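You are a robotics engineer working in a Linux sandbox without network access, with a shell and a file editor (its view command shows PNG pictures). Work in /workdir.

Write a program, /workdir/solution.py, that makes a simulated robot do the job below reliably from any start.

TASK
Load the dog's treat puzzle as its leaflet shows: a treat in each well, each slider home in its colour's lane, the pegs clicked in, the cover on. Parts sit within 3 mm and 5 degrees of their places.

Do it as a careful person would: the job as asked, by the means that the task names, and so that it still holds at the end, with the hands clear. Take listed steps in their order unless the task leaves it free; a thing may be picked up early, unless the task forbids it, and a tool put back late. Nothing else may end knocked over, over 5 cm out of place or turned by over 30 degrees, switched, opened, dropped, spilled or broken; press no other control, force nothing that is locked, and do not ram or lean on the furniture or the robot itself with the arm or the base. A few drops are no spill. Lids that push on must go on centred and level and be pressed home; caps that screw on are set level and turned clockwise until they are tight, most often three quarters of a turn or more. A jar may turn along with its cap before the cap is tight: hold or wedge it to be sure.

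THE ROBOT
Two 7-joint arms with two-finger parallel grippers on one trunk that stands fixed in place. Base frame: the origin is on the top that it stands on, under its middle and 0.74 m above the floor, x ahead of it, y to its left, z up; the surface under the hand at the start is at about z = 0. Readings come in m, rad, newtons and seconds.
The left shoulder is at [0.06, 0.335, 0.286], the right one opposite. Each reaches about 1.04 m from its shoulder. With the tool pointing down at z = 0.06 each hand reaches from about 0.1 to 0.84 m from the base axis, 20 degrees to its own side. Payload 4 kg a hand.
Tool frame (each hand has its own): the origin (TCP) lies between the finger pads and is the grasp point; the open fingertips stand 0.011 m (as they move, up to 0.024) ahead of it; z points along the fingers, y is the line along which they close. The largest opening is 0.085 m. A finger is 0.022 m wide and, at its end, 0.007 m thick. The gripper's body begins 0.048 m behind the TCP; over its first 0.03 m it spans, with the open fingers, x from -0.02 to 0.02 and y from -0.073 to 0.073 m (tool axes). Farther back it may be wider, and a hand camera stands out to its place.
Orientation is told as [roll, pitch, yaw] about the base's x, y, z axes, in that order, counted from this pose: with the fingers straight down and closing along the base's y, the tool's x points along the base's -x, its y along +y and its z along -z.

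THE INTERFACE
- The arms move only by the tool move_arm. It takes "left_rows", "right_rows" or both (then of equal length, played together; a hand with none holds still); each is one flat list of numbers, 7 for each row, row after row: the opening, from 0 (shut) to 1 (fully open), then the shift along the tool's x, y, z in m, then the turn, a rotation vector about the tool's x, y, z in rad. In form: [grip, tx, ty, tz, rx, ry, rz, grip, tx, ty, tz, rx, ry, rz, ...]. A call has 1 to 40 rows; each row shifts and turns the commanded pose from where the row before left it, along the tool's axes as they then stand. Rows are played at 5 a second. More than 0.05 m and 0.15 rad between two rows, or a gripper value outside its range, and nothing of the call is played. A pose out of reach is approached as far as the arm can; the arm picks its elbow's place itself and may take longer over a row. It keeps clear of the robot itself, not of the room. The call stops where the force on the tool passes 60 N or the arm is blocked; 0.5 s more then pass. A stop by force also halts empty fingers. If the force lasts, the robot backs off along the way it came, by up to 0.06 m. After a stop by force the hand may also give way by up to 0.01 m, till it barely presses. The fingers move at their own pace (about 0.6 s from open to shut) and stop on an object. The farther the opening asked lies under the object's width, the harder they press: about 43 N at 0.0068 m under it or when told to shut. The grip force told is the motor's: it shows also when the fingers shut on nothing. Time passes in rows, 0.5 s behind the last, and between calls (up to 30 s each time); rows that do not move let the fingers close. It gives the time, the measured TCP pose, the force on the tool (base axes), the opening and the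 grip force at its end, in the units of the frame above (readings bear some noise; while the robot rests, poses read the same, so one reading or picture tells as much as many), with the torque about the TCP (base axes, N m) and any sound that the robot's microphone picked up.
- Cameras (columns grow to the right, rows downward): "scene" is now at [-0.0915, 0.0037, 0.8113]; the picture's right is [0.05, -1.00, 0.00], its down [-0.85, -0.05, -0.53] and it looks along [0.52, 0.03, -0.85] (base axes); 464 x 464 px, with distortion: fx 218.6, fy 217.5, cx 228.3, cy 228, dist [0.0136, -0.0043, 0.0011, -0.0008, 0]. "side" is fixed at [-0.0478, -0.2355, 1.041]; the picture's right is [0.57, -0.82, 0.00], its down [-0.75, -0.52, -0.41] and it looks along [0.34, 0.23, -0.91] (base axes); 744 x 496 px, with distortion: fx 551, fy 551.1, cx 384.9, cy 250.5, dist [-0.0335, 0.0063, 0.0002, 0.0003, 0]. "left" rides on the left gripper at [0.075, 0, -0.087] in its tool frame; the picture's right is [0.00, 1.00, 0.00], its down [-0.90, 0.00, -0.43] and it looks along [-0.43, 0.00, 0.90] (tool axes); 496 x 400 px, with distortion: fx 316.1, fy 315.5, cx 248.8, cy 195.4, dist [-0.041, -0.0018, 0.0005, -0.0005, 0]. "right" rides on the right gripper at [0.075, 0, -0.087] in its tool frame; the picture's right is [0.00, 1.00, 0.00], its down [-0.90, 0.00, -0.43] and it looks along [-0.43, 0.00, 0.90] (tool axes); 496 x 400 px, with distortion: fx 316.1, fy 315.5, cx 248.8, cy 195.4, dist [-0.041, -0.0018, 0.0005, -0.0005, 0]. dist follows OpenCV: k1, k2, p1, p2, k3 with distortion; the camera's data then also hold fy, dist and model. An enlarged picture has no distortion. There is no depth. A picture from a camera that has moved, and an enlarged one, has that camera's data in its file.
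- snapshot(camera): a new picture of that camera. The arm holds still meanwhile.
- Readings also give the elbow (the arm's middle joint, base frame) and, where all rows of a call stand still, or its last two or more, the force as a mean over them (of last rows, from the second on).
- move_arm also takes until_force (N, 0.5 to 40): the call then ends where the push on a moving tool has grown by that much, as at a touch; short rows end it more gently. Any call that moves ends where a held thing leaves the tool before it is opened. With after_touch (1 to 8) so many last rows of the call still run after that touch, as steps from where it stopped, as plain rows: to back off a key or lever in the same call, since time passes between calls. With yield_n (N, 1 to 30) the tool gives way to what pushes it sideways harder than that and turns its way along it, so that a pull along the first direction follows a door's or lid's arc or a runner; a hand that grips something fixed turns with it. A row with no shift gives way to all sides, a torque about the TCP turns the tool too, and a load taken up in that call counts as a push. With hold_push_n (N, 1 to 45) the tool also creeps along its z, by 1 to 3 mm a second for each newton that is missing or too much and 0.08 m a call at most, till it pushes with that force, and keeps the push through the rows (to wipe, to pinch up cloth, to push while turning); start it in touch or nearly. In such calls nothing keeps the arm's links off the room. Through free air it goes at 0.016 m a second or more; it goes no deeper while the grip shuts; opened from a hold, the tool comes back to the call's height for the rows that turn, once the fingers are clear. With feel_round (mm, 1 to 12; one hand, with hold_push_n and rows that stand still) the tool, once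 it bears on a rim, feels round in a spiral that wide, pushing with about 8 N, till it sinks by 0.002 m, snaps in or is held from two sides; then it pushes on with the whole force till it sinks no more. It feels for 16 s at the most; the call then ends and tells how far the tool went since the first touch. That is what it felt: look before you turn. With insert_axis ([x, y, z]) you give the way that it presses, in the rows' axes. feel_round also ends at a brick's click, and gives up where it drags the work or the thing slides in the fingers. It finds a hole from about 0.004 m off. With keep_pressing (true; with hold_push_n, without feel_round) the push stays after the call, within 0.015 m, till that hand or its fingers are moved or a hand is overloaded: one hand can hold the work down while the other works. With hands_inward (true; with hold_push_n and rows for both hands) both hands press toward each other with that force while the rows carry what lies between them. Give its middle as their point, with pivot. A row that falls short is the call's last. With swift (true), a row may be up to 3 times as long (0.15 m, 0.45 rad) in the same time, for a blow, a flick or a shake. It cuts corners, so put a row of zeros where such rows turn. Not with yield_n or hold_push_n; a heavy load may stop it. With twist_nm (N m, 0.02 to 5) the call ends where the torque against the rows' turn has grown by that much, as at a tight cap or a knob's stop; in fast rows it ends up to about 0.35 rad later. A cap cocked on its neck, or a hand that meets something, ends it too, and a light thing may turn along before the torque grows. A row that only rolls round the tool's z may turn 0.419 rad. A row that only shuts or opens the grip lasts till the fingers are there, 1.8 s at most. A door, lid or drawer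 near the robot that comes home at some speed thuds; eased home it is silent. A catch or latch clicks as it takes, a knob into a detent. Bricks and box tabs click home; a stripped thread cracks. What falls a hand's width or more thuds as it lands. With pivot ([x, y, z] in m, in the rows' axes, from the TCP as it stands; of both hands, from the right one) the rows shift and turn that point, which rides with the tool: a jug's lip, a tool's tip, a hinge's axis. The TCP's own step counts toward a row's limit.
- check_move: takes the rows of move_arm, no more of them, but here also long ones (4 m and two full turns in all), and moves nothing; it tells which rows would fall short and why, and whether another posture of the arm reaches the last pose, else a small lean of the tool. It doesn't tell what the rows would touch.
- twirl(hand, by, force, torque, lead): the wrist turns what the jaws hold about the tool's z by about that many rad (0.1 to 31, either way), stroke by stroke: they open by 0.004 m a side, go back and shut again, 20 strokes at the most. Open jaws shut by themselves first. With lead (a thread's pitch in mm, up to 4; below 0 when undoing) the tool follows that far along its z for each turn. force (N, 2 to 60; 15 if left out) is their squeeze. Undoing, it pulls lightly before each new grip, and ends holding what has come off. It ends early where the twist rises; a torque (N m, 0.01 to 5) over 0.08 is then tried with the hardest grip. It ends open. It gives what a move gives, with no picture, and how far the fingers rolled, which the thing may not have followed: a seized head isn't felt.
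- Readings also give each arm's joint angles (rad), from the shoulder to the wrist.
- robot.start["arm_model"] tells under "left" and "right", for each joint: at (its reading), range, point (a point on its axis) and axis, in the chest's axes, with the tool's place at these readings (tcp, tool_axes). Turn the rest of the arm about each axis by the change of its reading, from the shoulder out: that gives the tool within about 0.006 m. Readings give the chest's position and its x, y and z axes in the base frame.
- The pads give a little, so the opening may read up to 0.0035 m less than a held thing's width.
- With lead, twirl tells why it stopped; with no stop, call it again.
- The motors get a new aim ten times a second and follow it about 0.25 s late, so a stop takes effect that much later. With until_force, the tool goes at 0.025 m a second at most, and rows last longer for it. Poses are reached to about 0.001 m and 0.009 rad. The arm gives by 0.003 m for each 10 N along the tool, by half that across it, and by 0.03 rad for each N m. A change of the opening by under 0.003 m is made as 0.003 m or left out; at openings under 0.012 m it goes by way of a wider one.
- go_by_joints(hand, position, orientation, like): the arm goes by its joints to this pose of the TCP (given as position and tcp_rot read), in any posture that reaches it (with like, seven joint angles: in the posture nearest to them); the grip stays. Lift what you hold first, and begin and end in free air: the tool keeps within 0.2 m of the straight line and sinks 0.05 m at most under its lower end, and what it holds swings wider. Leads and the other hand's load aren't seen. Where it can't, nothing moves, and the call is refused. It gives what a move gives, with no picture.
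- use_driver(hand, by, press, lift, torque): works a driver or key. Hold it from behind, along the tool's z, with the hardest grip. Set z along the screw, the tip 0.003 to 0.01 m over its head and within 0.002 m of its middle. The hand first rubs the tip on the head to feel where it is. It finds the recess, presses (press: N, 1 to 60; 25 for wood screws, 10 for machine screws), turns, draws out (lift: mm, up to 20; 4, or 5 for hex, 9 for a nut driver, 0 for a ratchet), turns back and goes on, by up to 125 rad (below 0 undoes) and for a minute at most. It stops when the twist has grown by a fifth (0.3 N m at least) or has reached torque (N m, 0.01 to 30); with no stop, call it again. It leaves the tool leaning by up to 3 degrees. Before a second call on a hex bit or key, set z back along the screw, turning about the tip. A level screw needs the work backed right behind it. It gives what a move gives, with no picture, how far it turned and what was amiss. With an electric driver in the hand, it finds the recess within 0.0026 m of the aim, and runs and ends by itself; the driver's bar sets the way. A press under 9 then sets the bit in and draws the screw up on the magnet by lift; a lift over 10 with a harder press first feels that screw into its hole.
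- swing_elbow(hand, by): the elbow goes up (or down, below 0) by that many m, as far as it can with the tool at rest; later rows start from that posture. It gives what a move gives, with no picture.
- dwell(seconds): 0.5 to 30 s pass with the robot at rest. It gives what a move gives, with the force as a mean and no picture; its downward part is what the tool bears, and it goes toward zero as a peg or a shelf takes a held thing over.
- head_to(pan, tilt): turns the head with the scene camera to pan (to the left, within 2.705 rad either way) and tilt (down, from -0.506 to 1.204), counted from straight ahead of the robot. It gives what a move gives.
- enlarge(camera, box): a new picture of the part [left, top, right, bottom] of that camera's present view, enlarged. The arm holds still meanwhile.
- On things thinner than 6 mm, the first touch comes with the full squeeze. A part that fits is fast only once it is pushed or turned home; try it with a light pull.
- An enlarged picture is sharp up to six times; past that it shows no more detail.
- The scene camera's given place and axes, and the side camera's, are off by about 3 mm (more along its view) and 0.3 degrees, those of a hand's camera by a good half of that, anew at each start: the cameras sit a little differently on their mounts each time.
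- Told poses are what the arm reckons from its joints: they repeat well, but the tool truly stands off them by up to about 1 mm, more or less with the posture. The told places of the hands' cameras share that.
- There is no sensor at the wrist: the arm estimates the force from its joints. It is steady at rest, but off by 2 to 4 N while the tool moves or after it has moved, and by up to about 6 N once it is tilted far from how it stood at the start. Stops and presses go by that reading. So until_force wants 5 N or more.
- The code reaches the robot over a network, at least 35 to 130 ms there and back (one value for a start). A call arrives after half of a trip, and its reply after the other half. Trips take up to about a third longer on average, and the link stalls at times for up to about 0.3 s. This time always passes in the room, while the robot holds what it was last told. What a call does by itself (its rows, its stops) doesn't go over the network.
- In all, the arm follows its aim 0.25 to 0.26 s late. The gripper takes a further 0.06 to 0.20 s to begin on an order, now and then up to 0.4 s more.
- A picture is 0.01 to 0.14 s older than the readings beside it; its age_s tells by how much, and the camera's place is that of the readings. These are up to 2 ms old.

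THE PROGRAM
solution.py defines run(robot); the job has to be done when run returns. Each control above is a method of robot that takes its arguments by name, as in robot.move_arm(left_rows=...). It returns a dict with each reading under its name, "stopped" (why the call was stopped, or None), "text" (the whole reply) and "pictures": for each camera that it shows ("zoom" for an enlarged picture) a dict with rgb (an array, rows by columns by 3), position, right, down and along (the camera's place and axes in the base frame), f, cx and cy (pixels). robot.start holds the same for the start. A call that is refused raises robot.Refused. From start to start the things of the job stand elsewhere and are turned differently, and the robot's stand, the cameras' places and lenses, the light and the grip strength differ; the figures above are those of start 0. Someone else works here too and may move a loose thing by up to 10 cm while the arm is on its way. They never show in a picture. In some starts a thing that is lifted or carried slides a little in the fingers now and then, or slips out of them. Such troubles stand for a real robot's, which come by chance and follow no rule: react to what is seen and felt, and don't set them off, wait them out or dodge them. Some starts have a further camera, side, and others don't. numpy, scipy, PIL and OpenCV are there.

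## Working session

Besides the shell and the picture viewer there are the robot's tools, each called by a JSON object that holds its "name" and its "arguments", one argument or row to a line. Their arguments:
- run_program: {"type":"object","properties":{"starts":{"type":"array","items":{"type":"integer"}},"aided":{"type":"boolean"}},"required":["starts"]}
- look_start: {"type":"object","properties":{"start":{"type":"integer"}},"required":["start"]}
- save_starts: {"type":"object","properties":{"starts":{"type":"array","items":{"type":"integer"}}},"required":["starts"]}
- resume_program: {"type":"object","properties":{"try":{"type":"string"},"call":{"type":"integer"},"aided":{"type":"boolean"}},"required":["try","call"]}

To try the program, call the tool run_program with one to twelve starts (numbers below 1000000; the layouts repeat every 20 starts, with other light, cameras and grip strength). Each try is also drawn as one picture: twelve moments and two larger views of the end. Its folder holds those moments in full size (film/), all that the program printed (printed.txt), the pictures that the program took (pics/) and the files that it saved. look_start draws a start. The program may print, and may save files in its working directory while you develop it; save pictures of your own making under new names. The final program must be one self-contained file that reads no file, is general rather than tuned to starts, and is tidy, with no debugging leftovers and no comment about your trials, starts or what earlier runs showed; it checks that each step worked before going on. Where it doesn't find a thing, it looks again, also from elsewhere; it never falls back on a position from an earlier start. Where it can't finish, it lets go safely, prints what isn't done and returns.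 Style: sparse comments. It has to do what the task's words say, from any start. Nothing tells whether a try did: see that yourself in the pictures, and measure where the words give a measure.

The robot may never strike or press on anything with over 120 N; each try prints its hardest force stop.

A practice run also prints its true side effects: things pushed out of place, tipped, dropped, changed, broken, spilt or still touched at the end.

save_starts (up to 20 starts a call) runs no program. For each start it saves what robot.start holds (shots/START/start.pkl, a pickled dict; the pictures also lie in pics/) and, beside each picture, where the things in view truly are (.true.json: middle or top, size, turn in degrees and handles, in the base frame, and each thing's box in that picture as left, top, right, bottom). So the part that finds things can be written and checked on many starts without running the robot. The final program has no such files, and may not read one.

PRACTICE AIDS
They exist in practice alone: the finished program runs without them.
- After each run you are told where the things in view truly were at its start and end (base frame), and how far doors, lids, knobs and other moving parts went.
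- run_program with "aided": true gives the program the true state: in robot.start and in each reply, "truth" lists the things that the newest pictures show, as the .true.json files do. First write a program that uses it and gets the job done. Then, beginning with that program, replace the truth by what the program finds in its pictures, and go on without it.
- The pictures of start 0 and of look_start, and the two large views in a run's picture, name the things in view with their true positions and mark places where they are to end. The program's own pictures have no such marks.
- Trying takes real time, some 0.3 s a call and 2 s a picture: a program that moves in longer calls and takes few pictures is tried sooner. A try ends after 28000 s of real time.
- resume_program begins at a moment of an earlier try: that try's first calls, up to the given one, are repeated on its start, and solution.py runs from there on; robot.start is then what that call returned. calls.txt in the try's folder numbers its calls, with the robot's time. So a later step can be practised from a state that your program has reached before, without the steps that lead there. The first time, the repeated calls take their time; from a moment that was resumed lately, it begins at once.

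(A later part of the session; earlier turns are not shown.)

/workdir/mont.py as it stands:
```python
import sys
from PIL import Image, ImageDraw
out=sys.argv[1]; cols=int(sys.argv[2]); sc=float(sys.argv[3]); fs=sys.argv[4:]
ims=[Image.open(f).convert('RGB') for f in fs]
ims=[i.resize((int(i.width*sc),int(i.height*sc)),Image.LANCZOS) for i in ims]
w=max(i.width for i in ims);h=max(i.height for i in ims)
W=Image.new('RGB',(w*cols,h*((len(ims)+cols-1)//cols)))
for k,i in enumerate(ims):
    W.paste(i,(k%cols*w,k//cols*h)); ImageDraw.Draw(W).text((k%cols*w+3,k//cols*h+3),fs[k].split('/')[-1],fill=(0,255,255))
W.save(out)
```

```bash
cd /workdir; head -8 runs/004_start0/printed.txt; ls runs/004_start0; cat > /tmp/x.py <<'EOF'
import pickle, numpy as np
from PIL import Image
L=pickle.load(open('runs/004_start0/log.pkl','rb'))
for i,l in enumerate(L):
    Image.fromarray(l['pic']['rgb']).save(f'/tmp/v{i:02d}.png')
    o=l['o']
    print(i,l['tag'],l['pic']['f'],list(o)[:3] if i==0 else '', o.get('right_joint angles'), o.get('left_joint angles'), o.get('right_elbow'))
print(L[0]['o'])
EOF
python3 /tmp/x.py; python3 mont.py pics/m1.png 4 1 /tmp/v{00..11}.png; python3 mont.py pics/m2.png 4 1 /tmp/v{12..28}.png
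```

```text
left go [0.25 0.3  0.3 ] -> [0.2494 0.3    0.3001] [-0.002, -0.004, 0.0] None []
right go [ 0.25 -0.4   0.3 ] -> [ 0.249  -0.3999  0.2999] [0.005, -0.004, 0.002] None []
{'stopped': None, 'text': 'every row is in reach', 'every row is in reach': '', 'truth': [{'name': 'treat puzzle', 'centre': [0.255, -0.007, 0.019], 'size': [0.26, 0.175, 0.038], 'yaw': -173.0, 'tilt': 0, 'foot_top_z': [0.0, 0.038]}, {'name': 'round dog treat', 'centre': [0.165, 0.202, 0.011], 'size': [0.026, 0.026, 0.016], 'yaw': 143.0, 'tilt': 20, 'foot_top_z': [-0.003, 0.025]}, {'name': 'round dog treat', 'centre': [0.208, 0.397, 0.008], 'size': [0.026, 0.026, 0.016], 'yaw': 21.0, 'tilt': 0, 'foot_top_z': [0.0, 0.016]}, {'name': 'round dog treat', 'centre': [0.367, 0.163, 0.013], 'size': [0.026, 0.026, 0.016], 'yaw': 6.0, 'tilt': 90, 'foot_top_z': [-0.003, 0.029]}, {'name': 'round dog treat', 'centre': [0.284, 0.385, 0.018], 'size': [0.026, 0.026, 0.016], 'yaw': 30.0, 'tilt': 0, 'foot_top_z': [0.01, 0.026]}, {'name': 'red slider', 'centre': [0.278, -0.35, 0.025], 'size': [0.045, 0.056, 0.03], 'yaw': 2.0, 'tilt': 0, 'foot_top_z': [0.01, 0.04]}, {'name': 'yellow slider', 'centre': [0.282, -0.239, 0.025], 'size': [0.045, 0.056, 0.03], 'yaw': 84.0, 'tilt': 0, 'foot_top_z': [0.01, 0.04]}, {'name': 'blue slider', 'centre': [0.167, -0.283, 0.023], 'size': [0.045, 0.056, 0.03], 'yaw': -4.0, 'tilt': 22, 'foot_top_z': [0.0, 0.045]}, {'name': 'round cover', 'centre': [0.407, -0.369, 0.031], 'size': [0.047, 0.047, 0.049], 'yaw': 86.0, 'tilt': 20, 'foot_top_z': [-0.004, 0.065]}, {'name': 'locking peg', 'centre': [0.251, 0.181, 0.021], 'size': [0.022, 0.022, 0.048], 'yaw': 168.0, 'tilt': 90, 'foot_top_z': [0.01, 0.032]}, {'name': 'locking peg', 'centre': [0.292, 0.296, 0.021], 'size': [0.022, 0.022, 0.048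], 'yaw': -8.0, 'tilt': 90, 'foot_top_z': [0.01, 0.032]}, {'name': 'locking peg', 'centre': [0.413, 0.358, 0.019], 'size': [0.022, 0.022, 0.048], 'yaw': 29.0, 'tilt': 116, 'foot_top_z': [-0.005, 0.042]}, {'name': 'treat board', 'centre': [0.292, 0.282, 0.012], 'size': [0.22, 0.24, 0.024], 'yaw': -85.0, 'tilt': 0, 'foot_top_z': [0.0, 0.024]}, {'name': 'slider board', 'centre': [0.3, -0.251, 0.005], 'size': [0.22, 0.24, 0.01], 'yaw': -96.0, 'tilt': 0, 'foot_top_z': [0.0, 0.01]}, {'name': 'treat puzzle leaflet', 'centre': [0.554, 0.256, 0.133], 'size': [0.42, 0.193, 0.265], 'yaw': -90.0, 'tilt': 0, 'foot_top_z': [0.0, 0.265]}, {'name': 'oil lamp leaflet', 'centre': [0.569, -0.25, 0.133], 'size': [0.42, 0.193, 0.265], 'yaw': -90.0, 'tilt': 0, 'foot_top_z': [0.0, 0.265]}], 'pictures': {}}
{'stopped': None, 'text': 'every row is in reach', 'every row is in reach': '', 'truth': [{'name': 'treat puzzle', 'centre': [0.255, -0.007, 0.019], 'size': [0.26, 0.175, 0.038], 'yaw': -173.0, 'tilt': 0, 'foot_top_z': [0.0, 0.038]}, {'name': 'round dog treat', 'centre': [0.165, 0.202, 0.011], 'size': [0.026, 0.026, 0.016], 'yaw': 143.0, 'tilt': 20, 'foot_top_z': [-0.003, 0.025]}, {'name': 'round dog treat', 'centre': [0.208, 0.397, 0.008], 'size': [0.026, 0.026, 0.016], 'yaw': 21.0, 'tilt': 0, 'foot_top_z': [0.0, 0.016]}, {'name': 'round dog treat', 'centre': [0.367, 0.163, 0.013], 'size': [0.026, 0.026, 0.016], 'yaw': 6.0, 'tilt': 90, 'foot_top_z': [-0.003, 0.029]}, {'name': 'round dog treat', 'centre': [0.284, 0.385, 0.018], 'size': [0.026, 0.026, 0.016], 'yaw': 30.0, 'tilt': 0, 'foot_top_z': [0.01, 0.026]}, {'name': 'red slider', 'centre': [0.278, -0.35, 0.025], 'size': [0.045, 0.056, 0.03], 'yaw': 2.0, 'tilt': 0, 'foot_top_z': [0.01, 0.04]}, {'name': 'yellow slider', 'centre': [0.282, -0.239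, 0.025], 'size': [0.045, 0.056, 0.03], 'yaw': 84.0, 'tilt': 0, 'foot_top_z': [0.01, 0.04]}, {'name': 'blue slider', 'centre': [0.167, -0.283, 0.023], 'size': [0.045, 0.056, 0.03], 'yaw': -4.0, 'tilt': 22, 'foot_top_z': [0.0, 0.045]}, {'name': 'round cover', 'centre': [0.407, -0.369, 0.031], 'size': [0.047, 0.047, 0.049], 'yaw': 86.0, 'tilt': 20, 'foot_top_z': [-0.004, 0.065]}, {'name': 'locking peg', 'centre': [0.251, 0.181, 0.021], 'size': [0.022, 0.022, 0.048], 'yaw': 168.0, 'tilt': 90, 'foot_top_z': [0.01, 0.032]}, {'name': 'locking peg', 'centre': [0.292, 0.296, 0.021], 'size': [0.022, 0.022, 0.048], 'yaw': -8.0, 'tilt': 90, 'foot_top_z': [0.01, 0.032]}, {'name': 'locking peg', 'centre': [0.413, 0.358, 0.019], 'size': [0.022, 0.022, 0.048], 'yaw': 29.0, 'tilt': 116, 'foot_top_z': [-0.005, 0.042]}, {'name': 'treat board', 'centre': [0.292, 0.282, 0.012], 'size': [0.22, 0.24, 0.024], 'yaw': -85.0, 'tilt': 0, 'foot_top_z': [0.0, 0.024]}, {'name': 'slider board', 'centre': [0.3, -0.251, 0.005], 'size': [0.22, 0.24, 0.01], 'yaw': -96.0, 'tilt': 0, 'foot_top_z': [0.0, 0.01]}, {'name': 'treat puzzle leaflet', 'centre': [0.554, 0.256, 0.133], 'size': [0.42, 0.193, 0.265], 'yaw': -90.0, 'tilt': 0, 'foot_top_z': [0.0, 0.265]}, {'name': 'oil lamp leaflet', 'centre': [0.569, -0.25, 0.133], 'size': [0.42, 0.193, 0.265], 'yaw': -90.0, 'tilt': 0, 'foot_top_z': [0.0, 0.265]}], 'pictures': {}}
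{'stopped': None, 'text': 'left hand would fall short: row 1 (row 1: joint 4 at its end (1 is at the shoulder); short by 0.098 m and 0.0 rad; no clear posture reaches the last pose from here; it does with the tool turned by [-0.524, 0.0, 0.0] rad about the base axes)', 'left hand would fall short': 'row 1 (row 1: joint 4 at its end (1 is at the shoulder); short by 0.098 m and 0.0 rad; no clear posture reaches the last pose from here; it does with the tool turned by [-0.524, 0.0, 0.0] rad about the base axes)', 'truth': [{'name': 'treat puzzle', 'centre': [0.255, -0.007, 0.019], 'size': [0.26, 0.175, 0.038], 'yaw': -173.0, 'tilt': 0, 'foot_top_z': [0.0, 0.038]}, {'name': 'round dog treat', 'centre': [0.165, 0.202, 0.011], 'size': [0.026, 0.026, 0.016], 'yaw': 143.0, 'tilt': 20, 'foot_top_z': [-0.003, 0.025]}, {'name': 'round dog treat', 'centre': [0.208, 0.397, 0.008], 'size': [0.026, 0.026, 0.016], 'yaw': 21.0, 'tilt': 0, 'foot_top_z': [0.0, 0.016]}, {'name': 'round dog treat', 'centre': [0.367, 0.163, 0.013], 'size': [0.026, 0.026, 0.016], 'yaw': 6.0, 'tilt': 90, 'foot_top_z': [-0.003, 0.029]}, {'name': 'round dog treat', 'centre': [0.284, 0.385, 0.018], 'size': [0.026, 0.026, 0.016], 'yaw': 30.0, 'tilt': 0, 'foot_top_z': [0.01, 0.026]}, {'name': 'red slider', 'centre': [0.278, -0.35, 0.025], 'size': [0.045, 0.056, 0.03], 'yaw': 2.0, 'tilt': 0, 'foot_top_z': [0.01, 0.04]}, {'name': 'yellow slider', 'centre': [0.282, -0.239, 0.025], 'size': [0.045, 0.056, 0.03], 'yaw': 84.0, 'tilt': 0, 'foot_top_z': [0.01, 0.04]}, {'name': 'blue slider', 'centre': [0.167, -0.283, 0.023], 'size': [0.045, 0.056, 0.03], 'yaw': -4.0, 'tilt': 22, 'foot_top_z': [0.0, 0.045]}, {'name': 'round cover', 'centre': [0.407, -0.369, 0.031], 'size': [0.047, 0.047, 0.049], 'yaw': 86.0, 'tilt': 20, 'foot_top_z':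 [-0.004, 0.065]}, {'name': 'locking peg', 'centre': [0.251, 0.181, 0.021], 'size': [0.022, 0.022, 0.048], 'yaw': 168.0, 'tilt': 90, 'foot_top_z': [0.01, 0.032]}, {'name': 'locking peg', 'centre': [0.292, 0.296, 0.021], 'size': [0.022, 0.022, 0.048], 'yaw': -8.0, 'tilt': 90, 'foot_top_z': [0.01, 0.032]}, {'name': 'locking peg', 'centre': [0.413, 0.358, 0.019], 'size': [0.022, 0.022, 0.048], 'yaw': 29.0, 'tilt': 116, 'foot_top_z': [-0.005, 0.042]}, {'name': 'treat board', 'centre': [0.292, 0.282, 0.012], 'size': [0.22, 0.24, 0.024], 'yaw': -85.0, 'tilt': 0, 'foot_top_z': [0.0, 0.024]}, {'name': 'slider board', 'centre': [0.3, -0.251, 0.005], 'size': [0.22, 0.24, 0.01], 'yaw': -96.0, 'tilt': 0, 'foot_top_z': [0.0, 0.01]}, {'name': 'treat puzzle leaflet', 'centre': [0.554, 0.256, 0.133], 'size': [0.42, 0.193, 0.265], 'yaw': -90.0, 'tilt': 0, 'foot_top_z': [0.0, 0.265]}, {'name': 'oil lamp leaflet', 'centre': [0.569, -0.25, 0.133], 'size': [0.42, 0.193, 0.265], 'yaw': -90.0, 'tilt': 0, 'foot_top_z': [0.0, 0.265]}], 'pictures': {}}
left go [ 0.2004 -0.007   0.2136] -> [ 0.2009 -0.0061  0.2136] [0.004, 0.002, 0.002] None []
left go [ 0.2004 -0.007   0.2136] -> [ 0.2002 -0.0081  0.2134] [0.004, 0.002, 0.002] None []
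left go [ 0.255  -0.0616  0.2136] -> [ 0.2547 -0.0614  0.2132] [0.003, 0.007, 1.571] None []
calls.txt
film
film.png
log.pkl
pics
printed.txt
solution.py
0 puz 316.1 ['stopped', 'text', 'taken'] None None None
1 puz 488.7  None None None
2 puz 316.1  None None None
3 puz 488.7  None None None
4 puz 316.1  None None None
5 puz 488.7  None None None
6 lane 456.4  None None None
7 well 614.8  None None None
8 lane 456.4  None None None
9 well 614.8  None None None
10 lane 456.4  None None None
11 well 614.8  None None None
12 peg 1239.9  None None None
13 treat 1239.9  None None None
14 stand 426.2  None None None
15 peg 1239.9  None None None
16 treat 1239.9  None None None
17 stand 426.2  None None None
18 slider 930.6  None None None
19 cover 1239.9  None None None
20 slider 930.6  None None None
21 cover 1239.9  None None None
22 grip 316.1  None None None
23 grip 316.1  None None None
24 grip 316.1  None None None
25 grip 316.1  None None None
26 grip 316.1  None None None
27 grip 316.1  None None None
28 grip 316.1  None None None
{'stopped': None, 'text': 'taken', 'taken': '', 'truth': [{'name': 'treat puzzle', 'centre': [0.255, -0.007, 0.019], 'size': [0.26, 0.175, 0.038], 'yaw': -173.0, 'tilt': 0, 'foot_top_z': [0.0, 0.038]}, {'name': 'round dog treat', 'centre': [0.165, 0.202, 0.011], 'size': [0.026, 0.026, 0.016], 'yaw': 143.0, 'tilt': 20, 'foot_top_z': [-0.003, 0.025]}, {'name': 'round dog treat', 'centre': [0.208, 0.397, 0.008], 'size': [0.026, 0.026, 0.016], 'yaw': 21.0, 'tilt': 0, 'foot_top_z': [0.0, 0.016]}, {'name': 'round dog treat', 'centre': [0.367, 0.163, 0.013], 'size': [0.026, 0.026, 0.016], 'yaw': 6.0, 'tilt': 90, 'foot_top_z': [-0.003, 0.029]}, {'name': 'round dog treat', 'centre': [0.284, 0.385, 0.018], 'size': [0.026, 0.026, 0.016], 'yaw': 30.0, 'tilt':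 0, 'foot_top_z': [0.01, 0.026]}, {'name': 'red slider', 'centre': [0.278, -0.35, 0.025], 'size': [0.045, 0.056, 0.03], 'yaw': 2.0, 'tilt': 0, 'foot_top_z': [0.01, 0.04]}, {'name': 'yellow slider', 'centre': [0.282, -0.239, 0.025], 'size': [0.045, 0.056, 0.03], 'yaw': 84.0, 'tilt': 0, 'foot_top_z': [0.01, 0.04]}, {'name': 'blue slider', 'centre': [0.167, -0.283, 0.023], 'size': [0.045, 0.056, 0.03], 'yaw': -4.0, 'tilt': 22, 'foot_top_z': [0.0, 0.045]}, {'name': 'round cover', 'centre': [0.407, -0.369, 0.031], 'size': [0.047, 0.047, 0.049], 'yaw': 86.0, 'tilt': 20, 'foot_top_z': [-0.004, 0.065]}, {'name': 'locking peg', 'centre': [0.251, 0.181, 0.021], 'size': [0.022, 0.022, 0.048], 'yaw': 168.0, 'tilt': 90, 'foot_top_z': [0.01, 0.032]}, {'name': 'locking peg', 'centre': [0.292, 0.296, 0.021], 'size': [0.022, 0.022, 0.048], 'yaw': -8.0, 'tilt': 90, 'foot_top_z': [0.01, 0.032]}, {'name': 'locking peg', 'centre': [0.413, 0.358, 0.019], 'size': [0.022, 0.022, 0.048], 'yaw': 29.0, 'tilt': 116, 'foot_top_z': [-0.005, 0.042]}, {'name': 'slider board', 'centre': [0.3, -0.251, 0.005], 'size': [0.22, 0.24, 0.01], 'yaw': -96.0, 'tilt': 0, 'foot_top_z': [0.0, 0.01]}, {'name': 'treat board', 'centre': [0.292, 0.282, 0.012], 'size': [0.22, 0.24, 0.024], 'yaw': -85.0, 'tilt': 0, 'foot_top_z': [0.0, 0.024]}, {'name': 'oil lamp leaflet', 'centre': [0.569, -0.25, 0.133], 'size': [0.42, 0.193, 0.265], 'yaw': -90.0, 'tilt': 0, 'foot_top_z': [0.0, 0.265]}]}
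```

View /workdir/pics/m1.png

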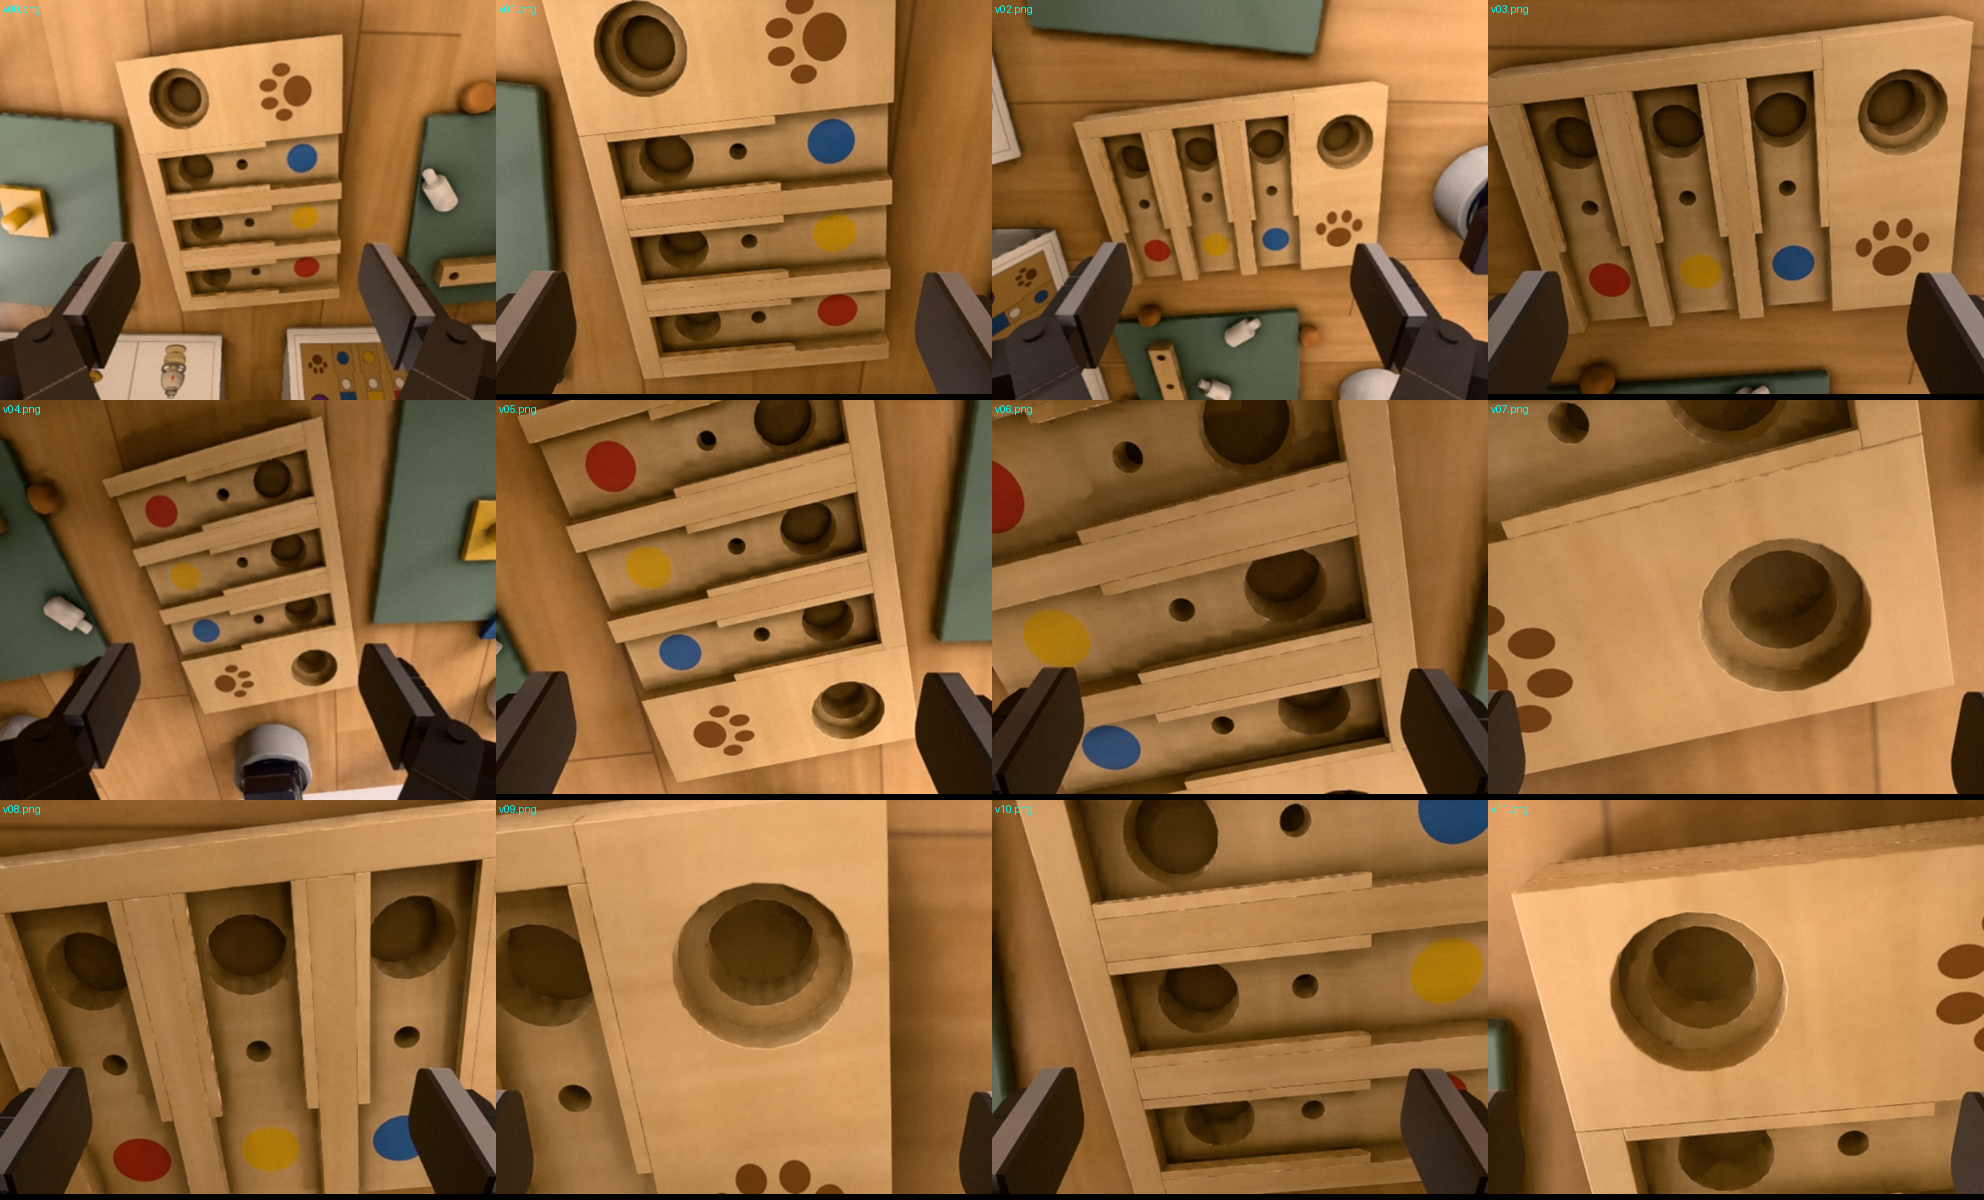

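View /workdir/pics/m2.png

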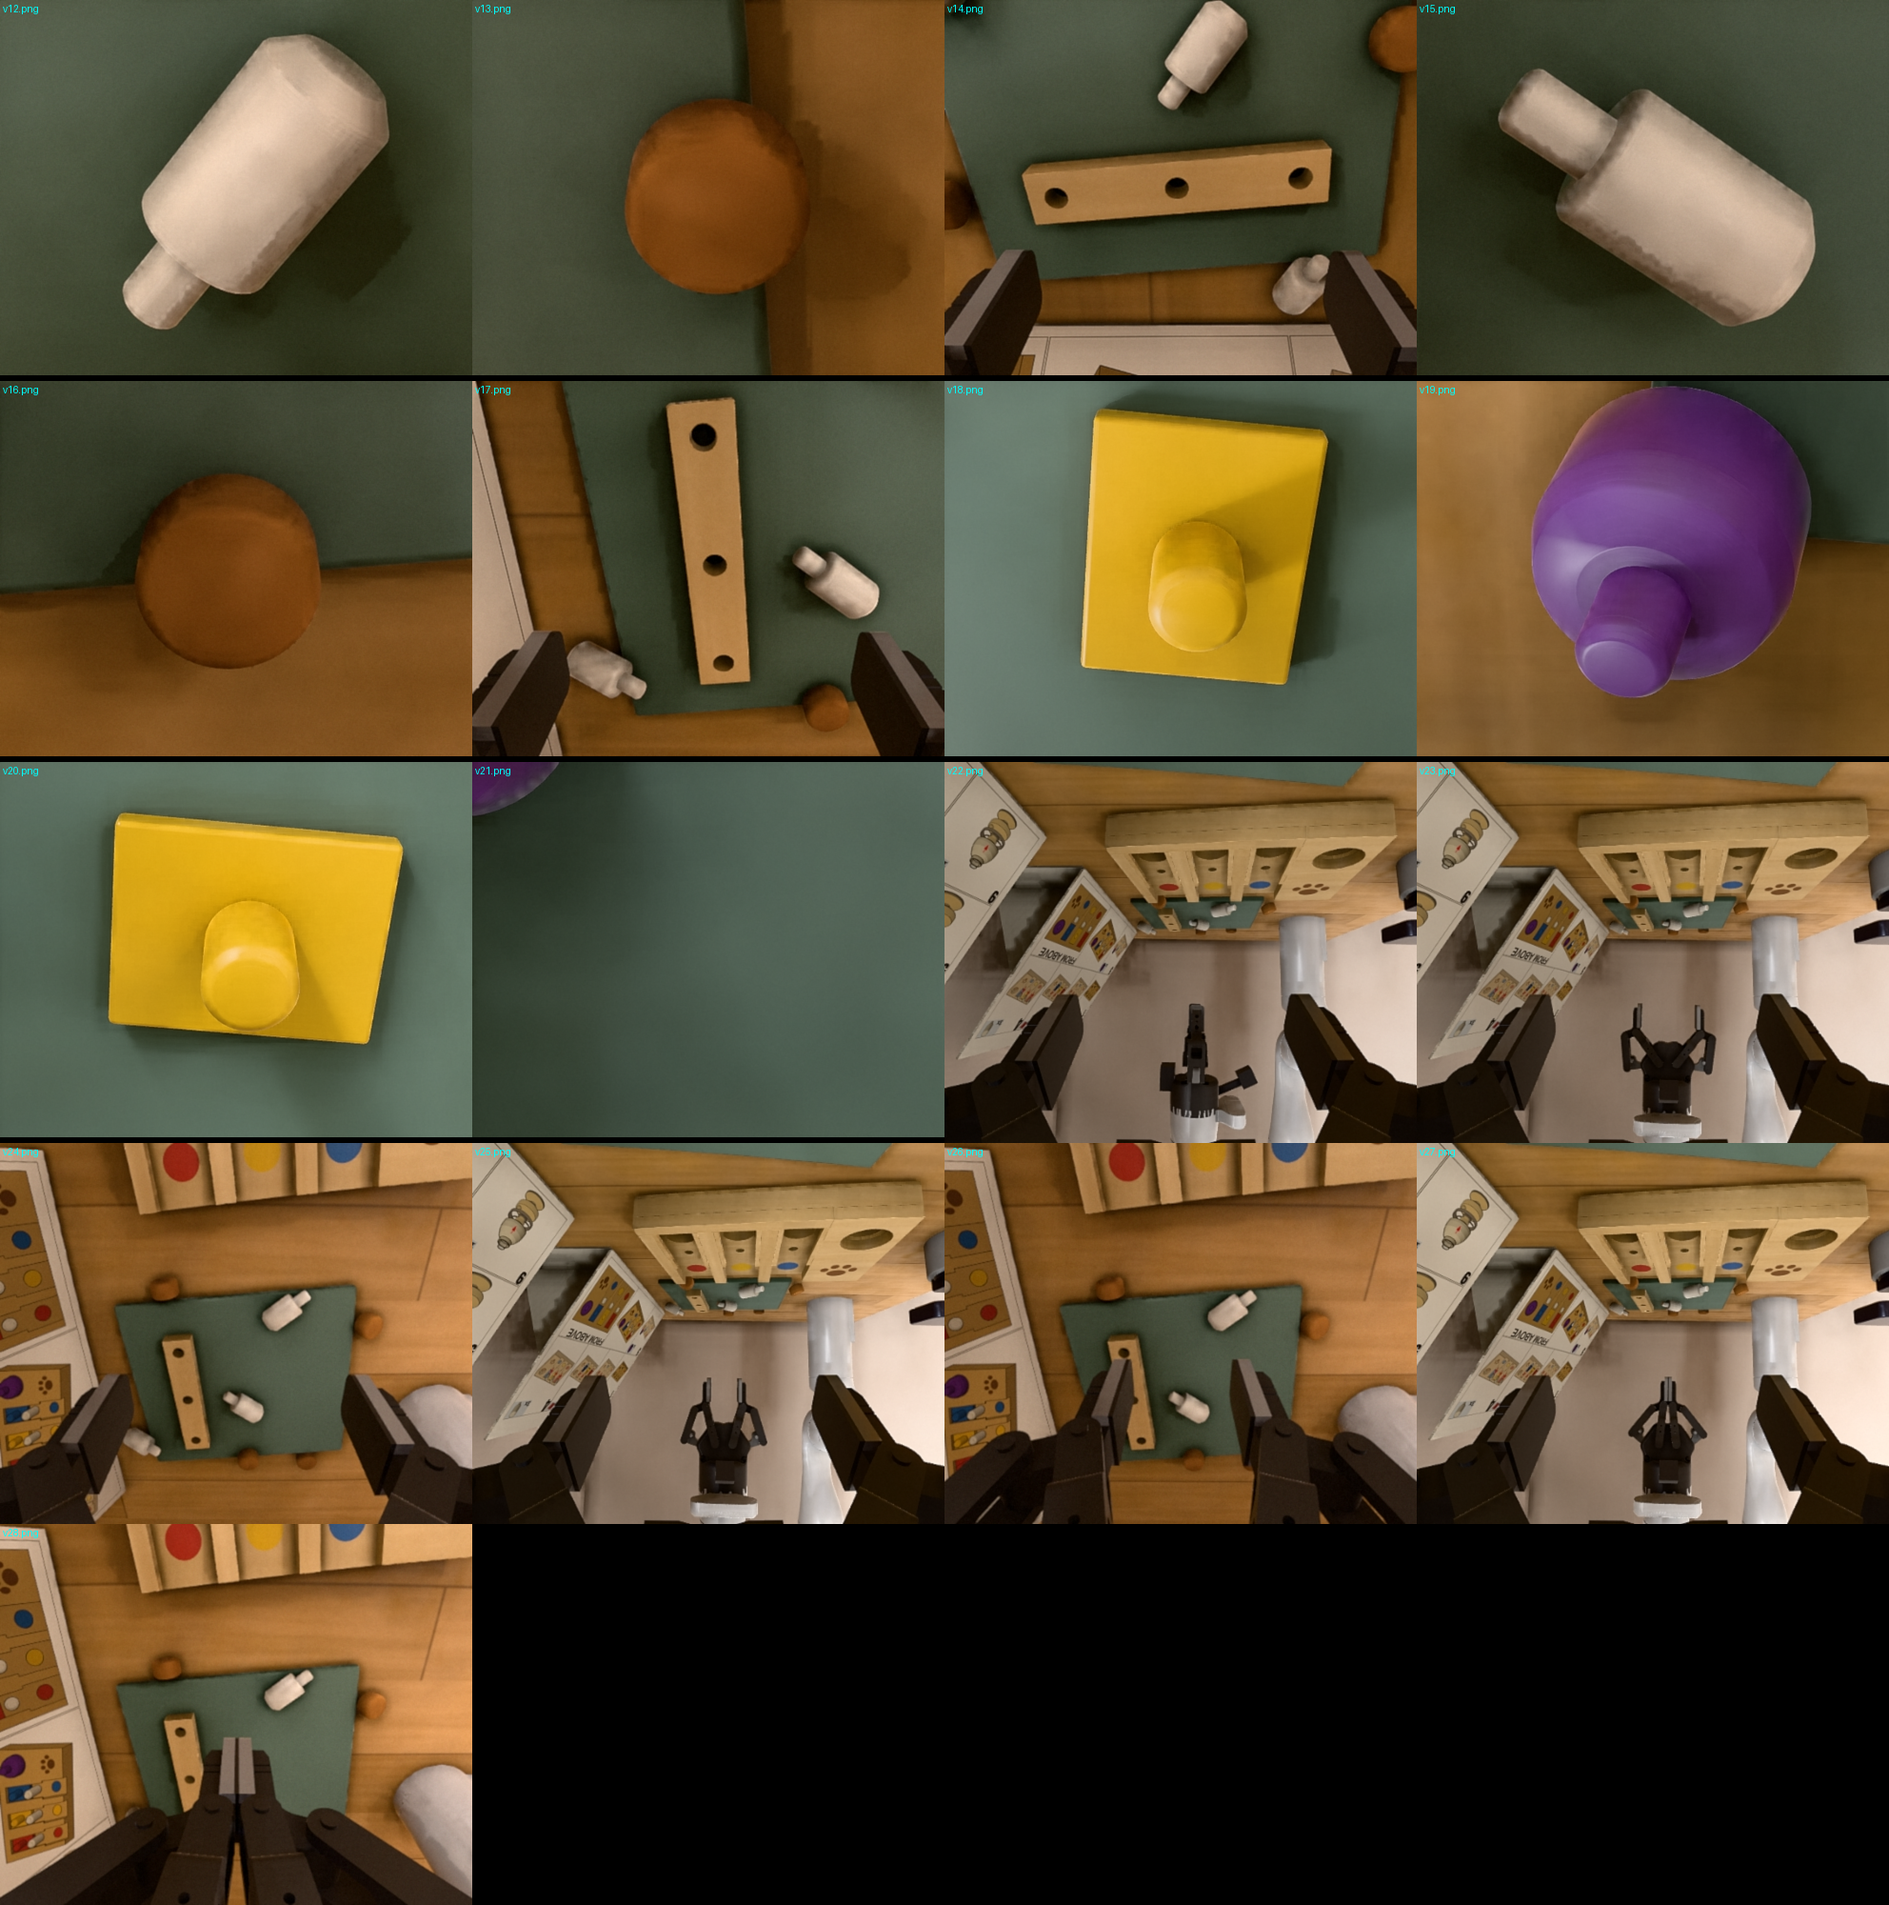

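View /workdir/runs/004_start0/film.png

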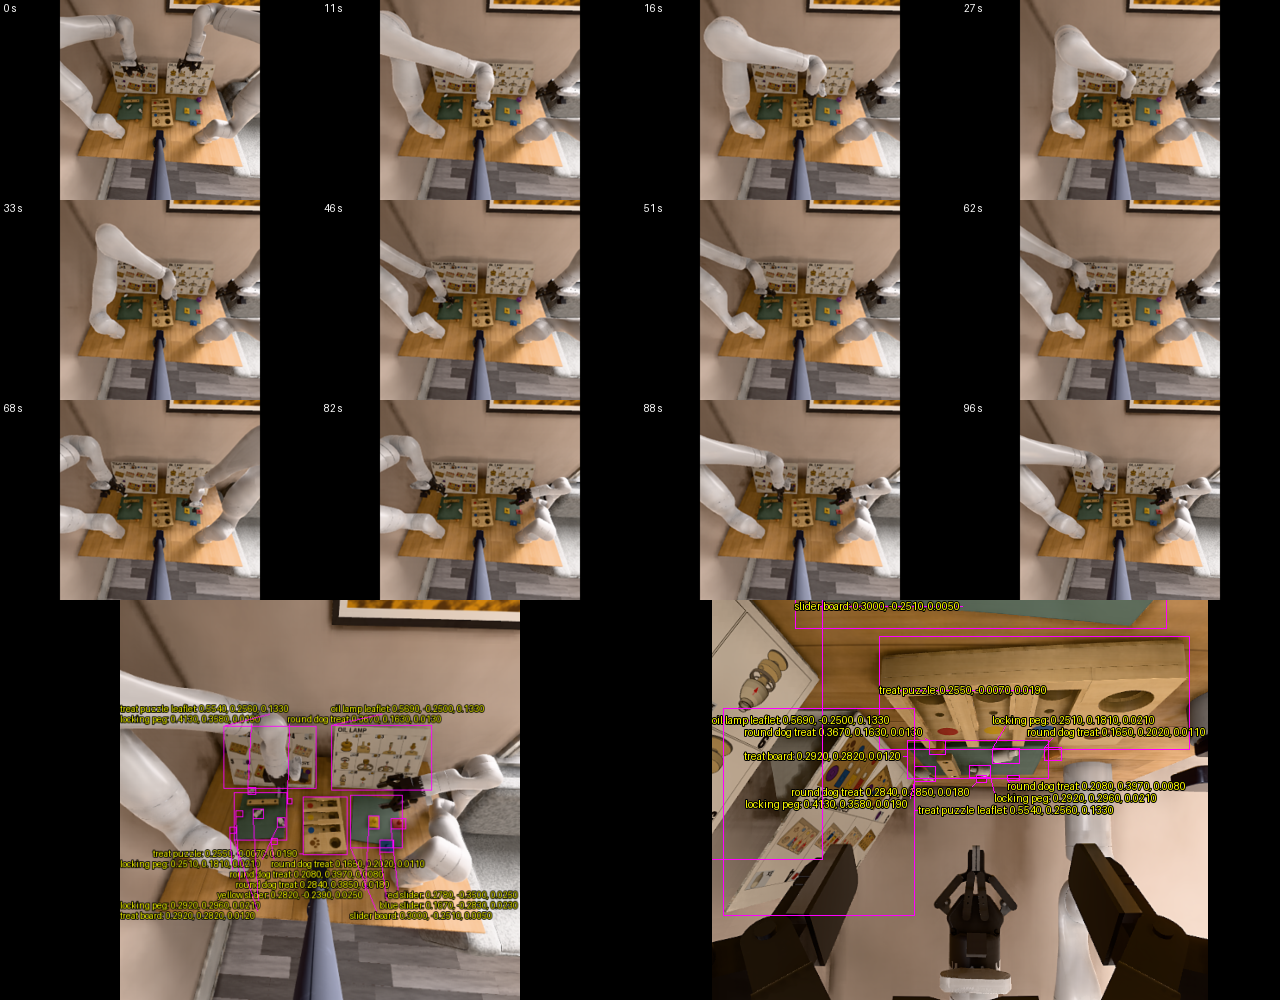

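```bash
cd /workdir
cat > geo.py <<'EOF'
import numpy as np, cv2, pickle, json
from PIL import Image
from scipy.spatial.transform import Rotation as Rot
class View:
    def __init__(s,p):
        s.rgb=p['rgb']; s.p=np.array(p['position'],float)
        M=np.array([p['right'],p['down'],p['along']],float).T
        u,_,vt=np.linalg.svd(M); s.R=u@vt
        s.f=np.array([p['f'],p.get('fy',p['f'])]); s.c=np.array([p['cx'],p['cy']]); s.d=np.array(p.get('dist',np.zeros(5)),float)
    def project(s,X):
        q=(X-s.p)@s.R; x=q[...,0]/q[...,2]; y=q[...,1]/q[...,2]; r=x*x+y*y; k1,k2,p1,p2,k3=s.d
        g=1+r*(k1+r*(k2+r*k3))
        return np.stack([x*g+2*p1*x*y+p2*(r+2*x*x),y*g+p1*(r+2*y*y)+2*p2*x*y],-1)*s.f+s.c
def load(path):
    p=json.load(open(path+'.json')); p['rgb']=np.array(Image.open(path+'.png').convert('RGB')); return p
def rz(a): return Rot.from_euler('z',a).as_matrix()
EOF
cat > /tmp/x.py <<'EOF'
import sys; sys.path.insert(0,'/workdir')
from geo import *
L=pickle.load(open('runs/004_start0/log.pkl','rb'))
R=rz(np.radians(-173)); t=np.array([0.255,-0.007,0])
s=5000
xs=np.arange(-0.14,0.14,1/s); ys=np.arange(0.1,-0.1,-1/s)
X,Y=np.meshgrid(xs,ys)
out=[]
for v,z in ((View(load('runs/003_start0/pics/022_zoom')),0.038),(View(L[3]['pic']),0.025)):
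    uv=v.project(np.stack([X,Y,X*0+z],-1)@R.T+t).astype(np.float32)
    im=cv2.remap(v.rgb,uv[...,0],uv[...,1],cv2.INTER_CUBIC)
    for x in range(-140,140,10):
        for y in range(-100,101,10):
            cv2.circle(im,(int((x+140)*5),int((100-y)*5)),2 if x%50==0 and y%50==0 else 1,(0,255,255) if x%50 or y%50 else (255,255,255),-1)
    out.append(im)
Image.fromarray(np.vstack(out)).resize((1260,1800)).save('pics/m1.png')
EOF
python3 /tmp/x.py
```

```text
(no output)
```

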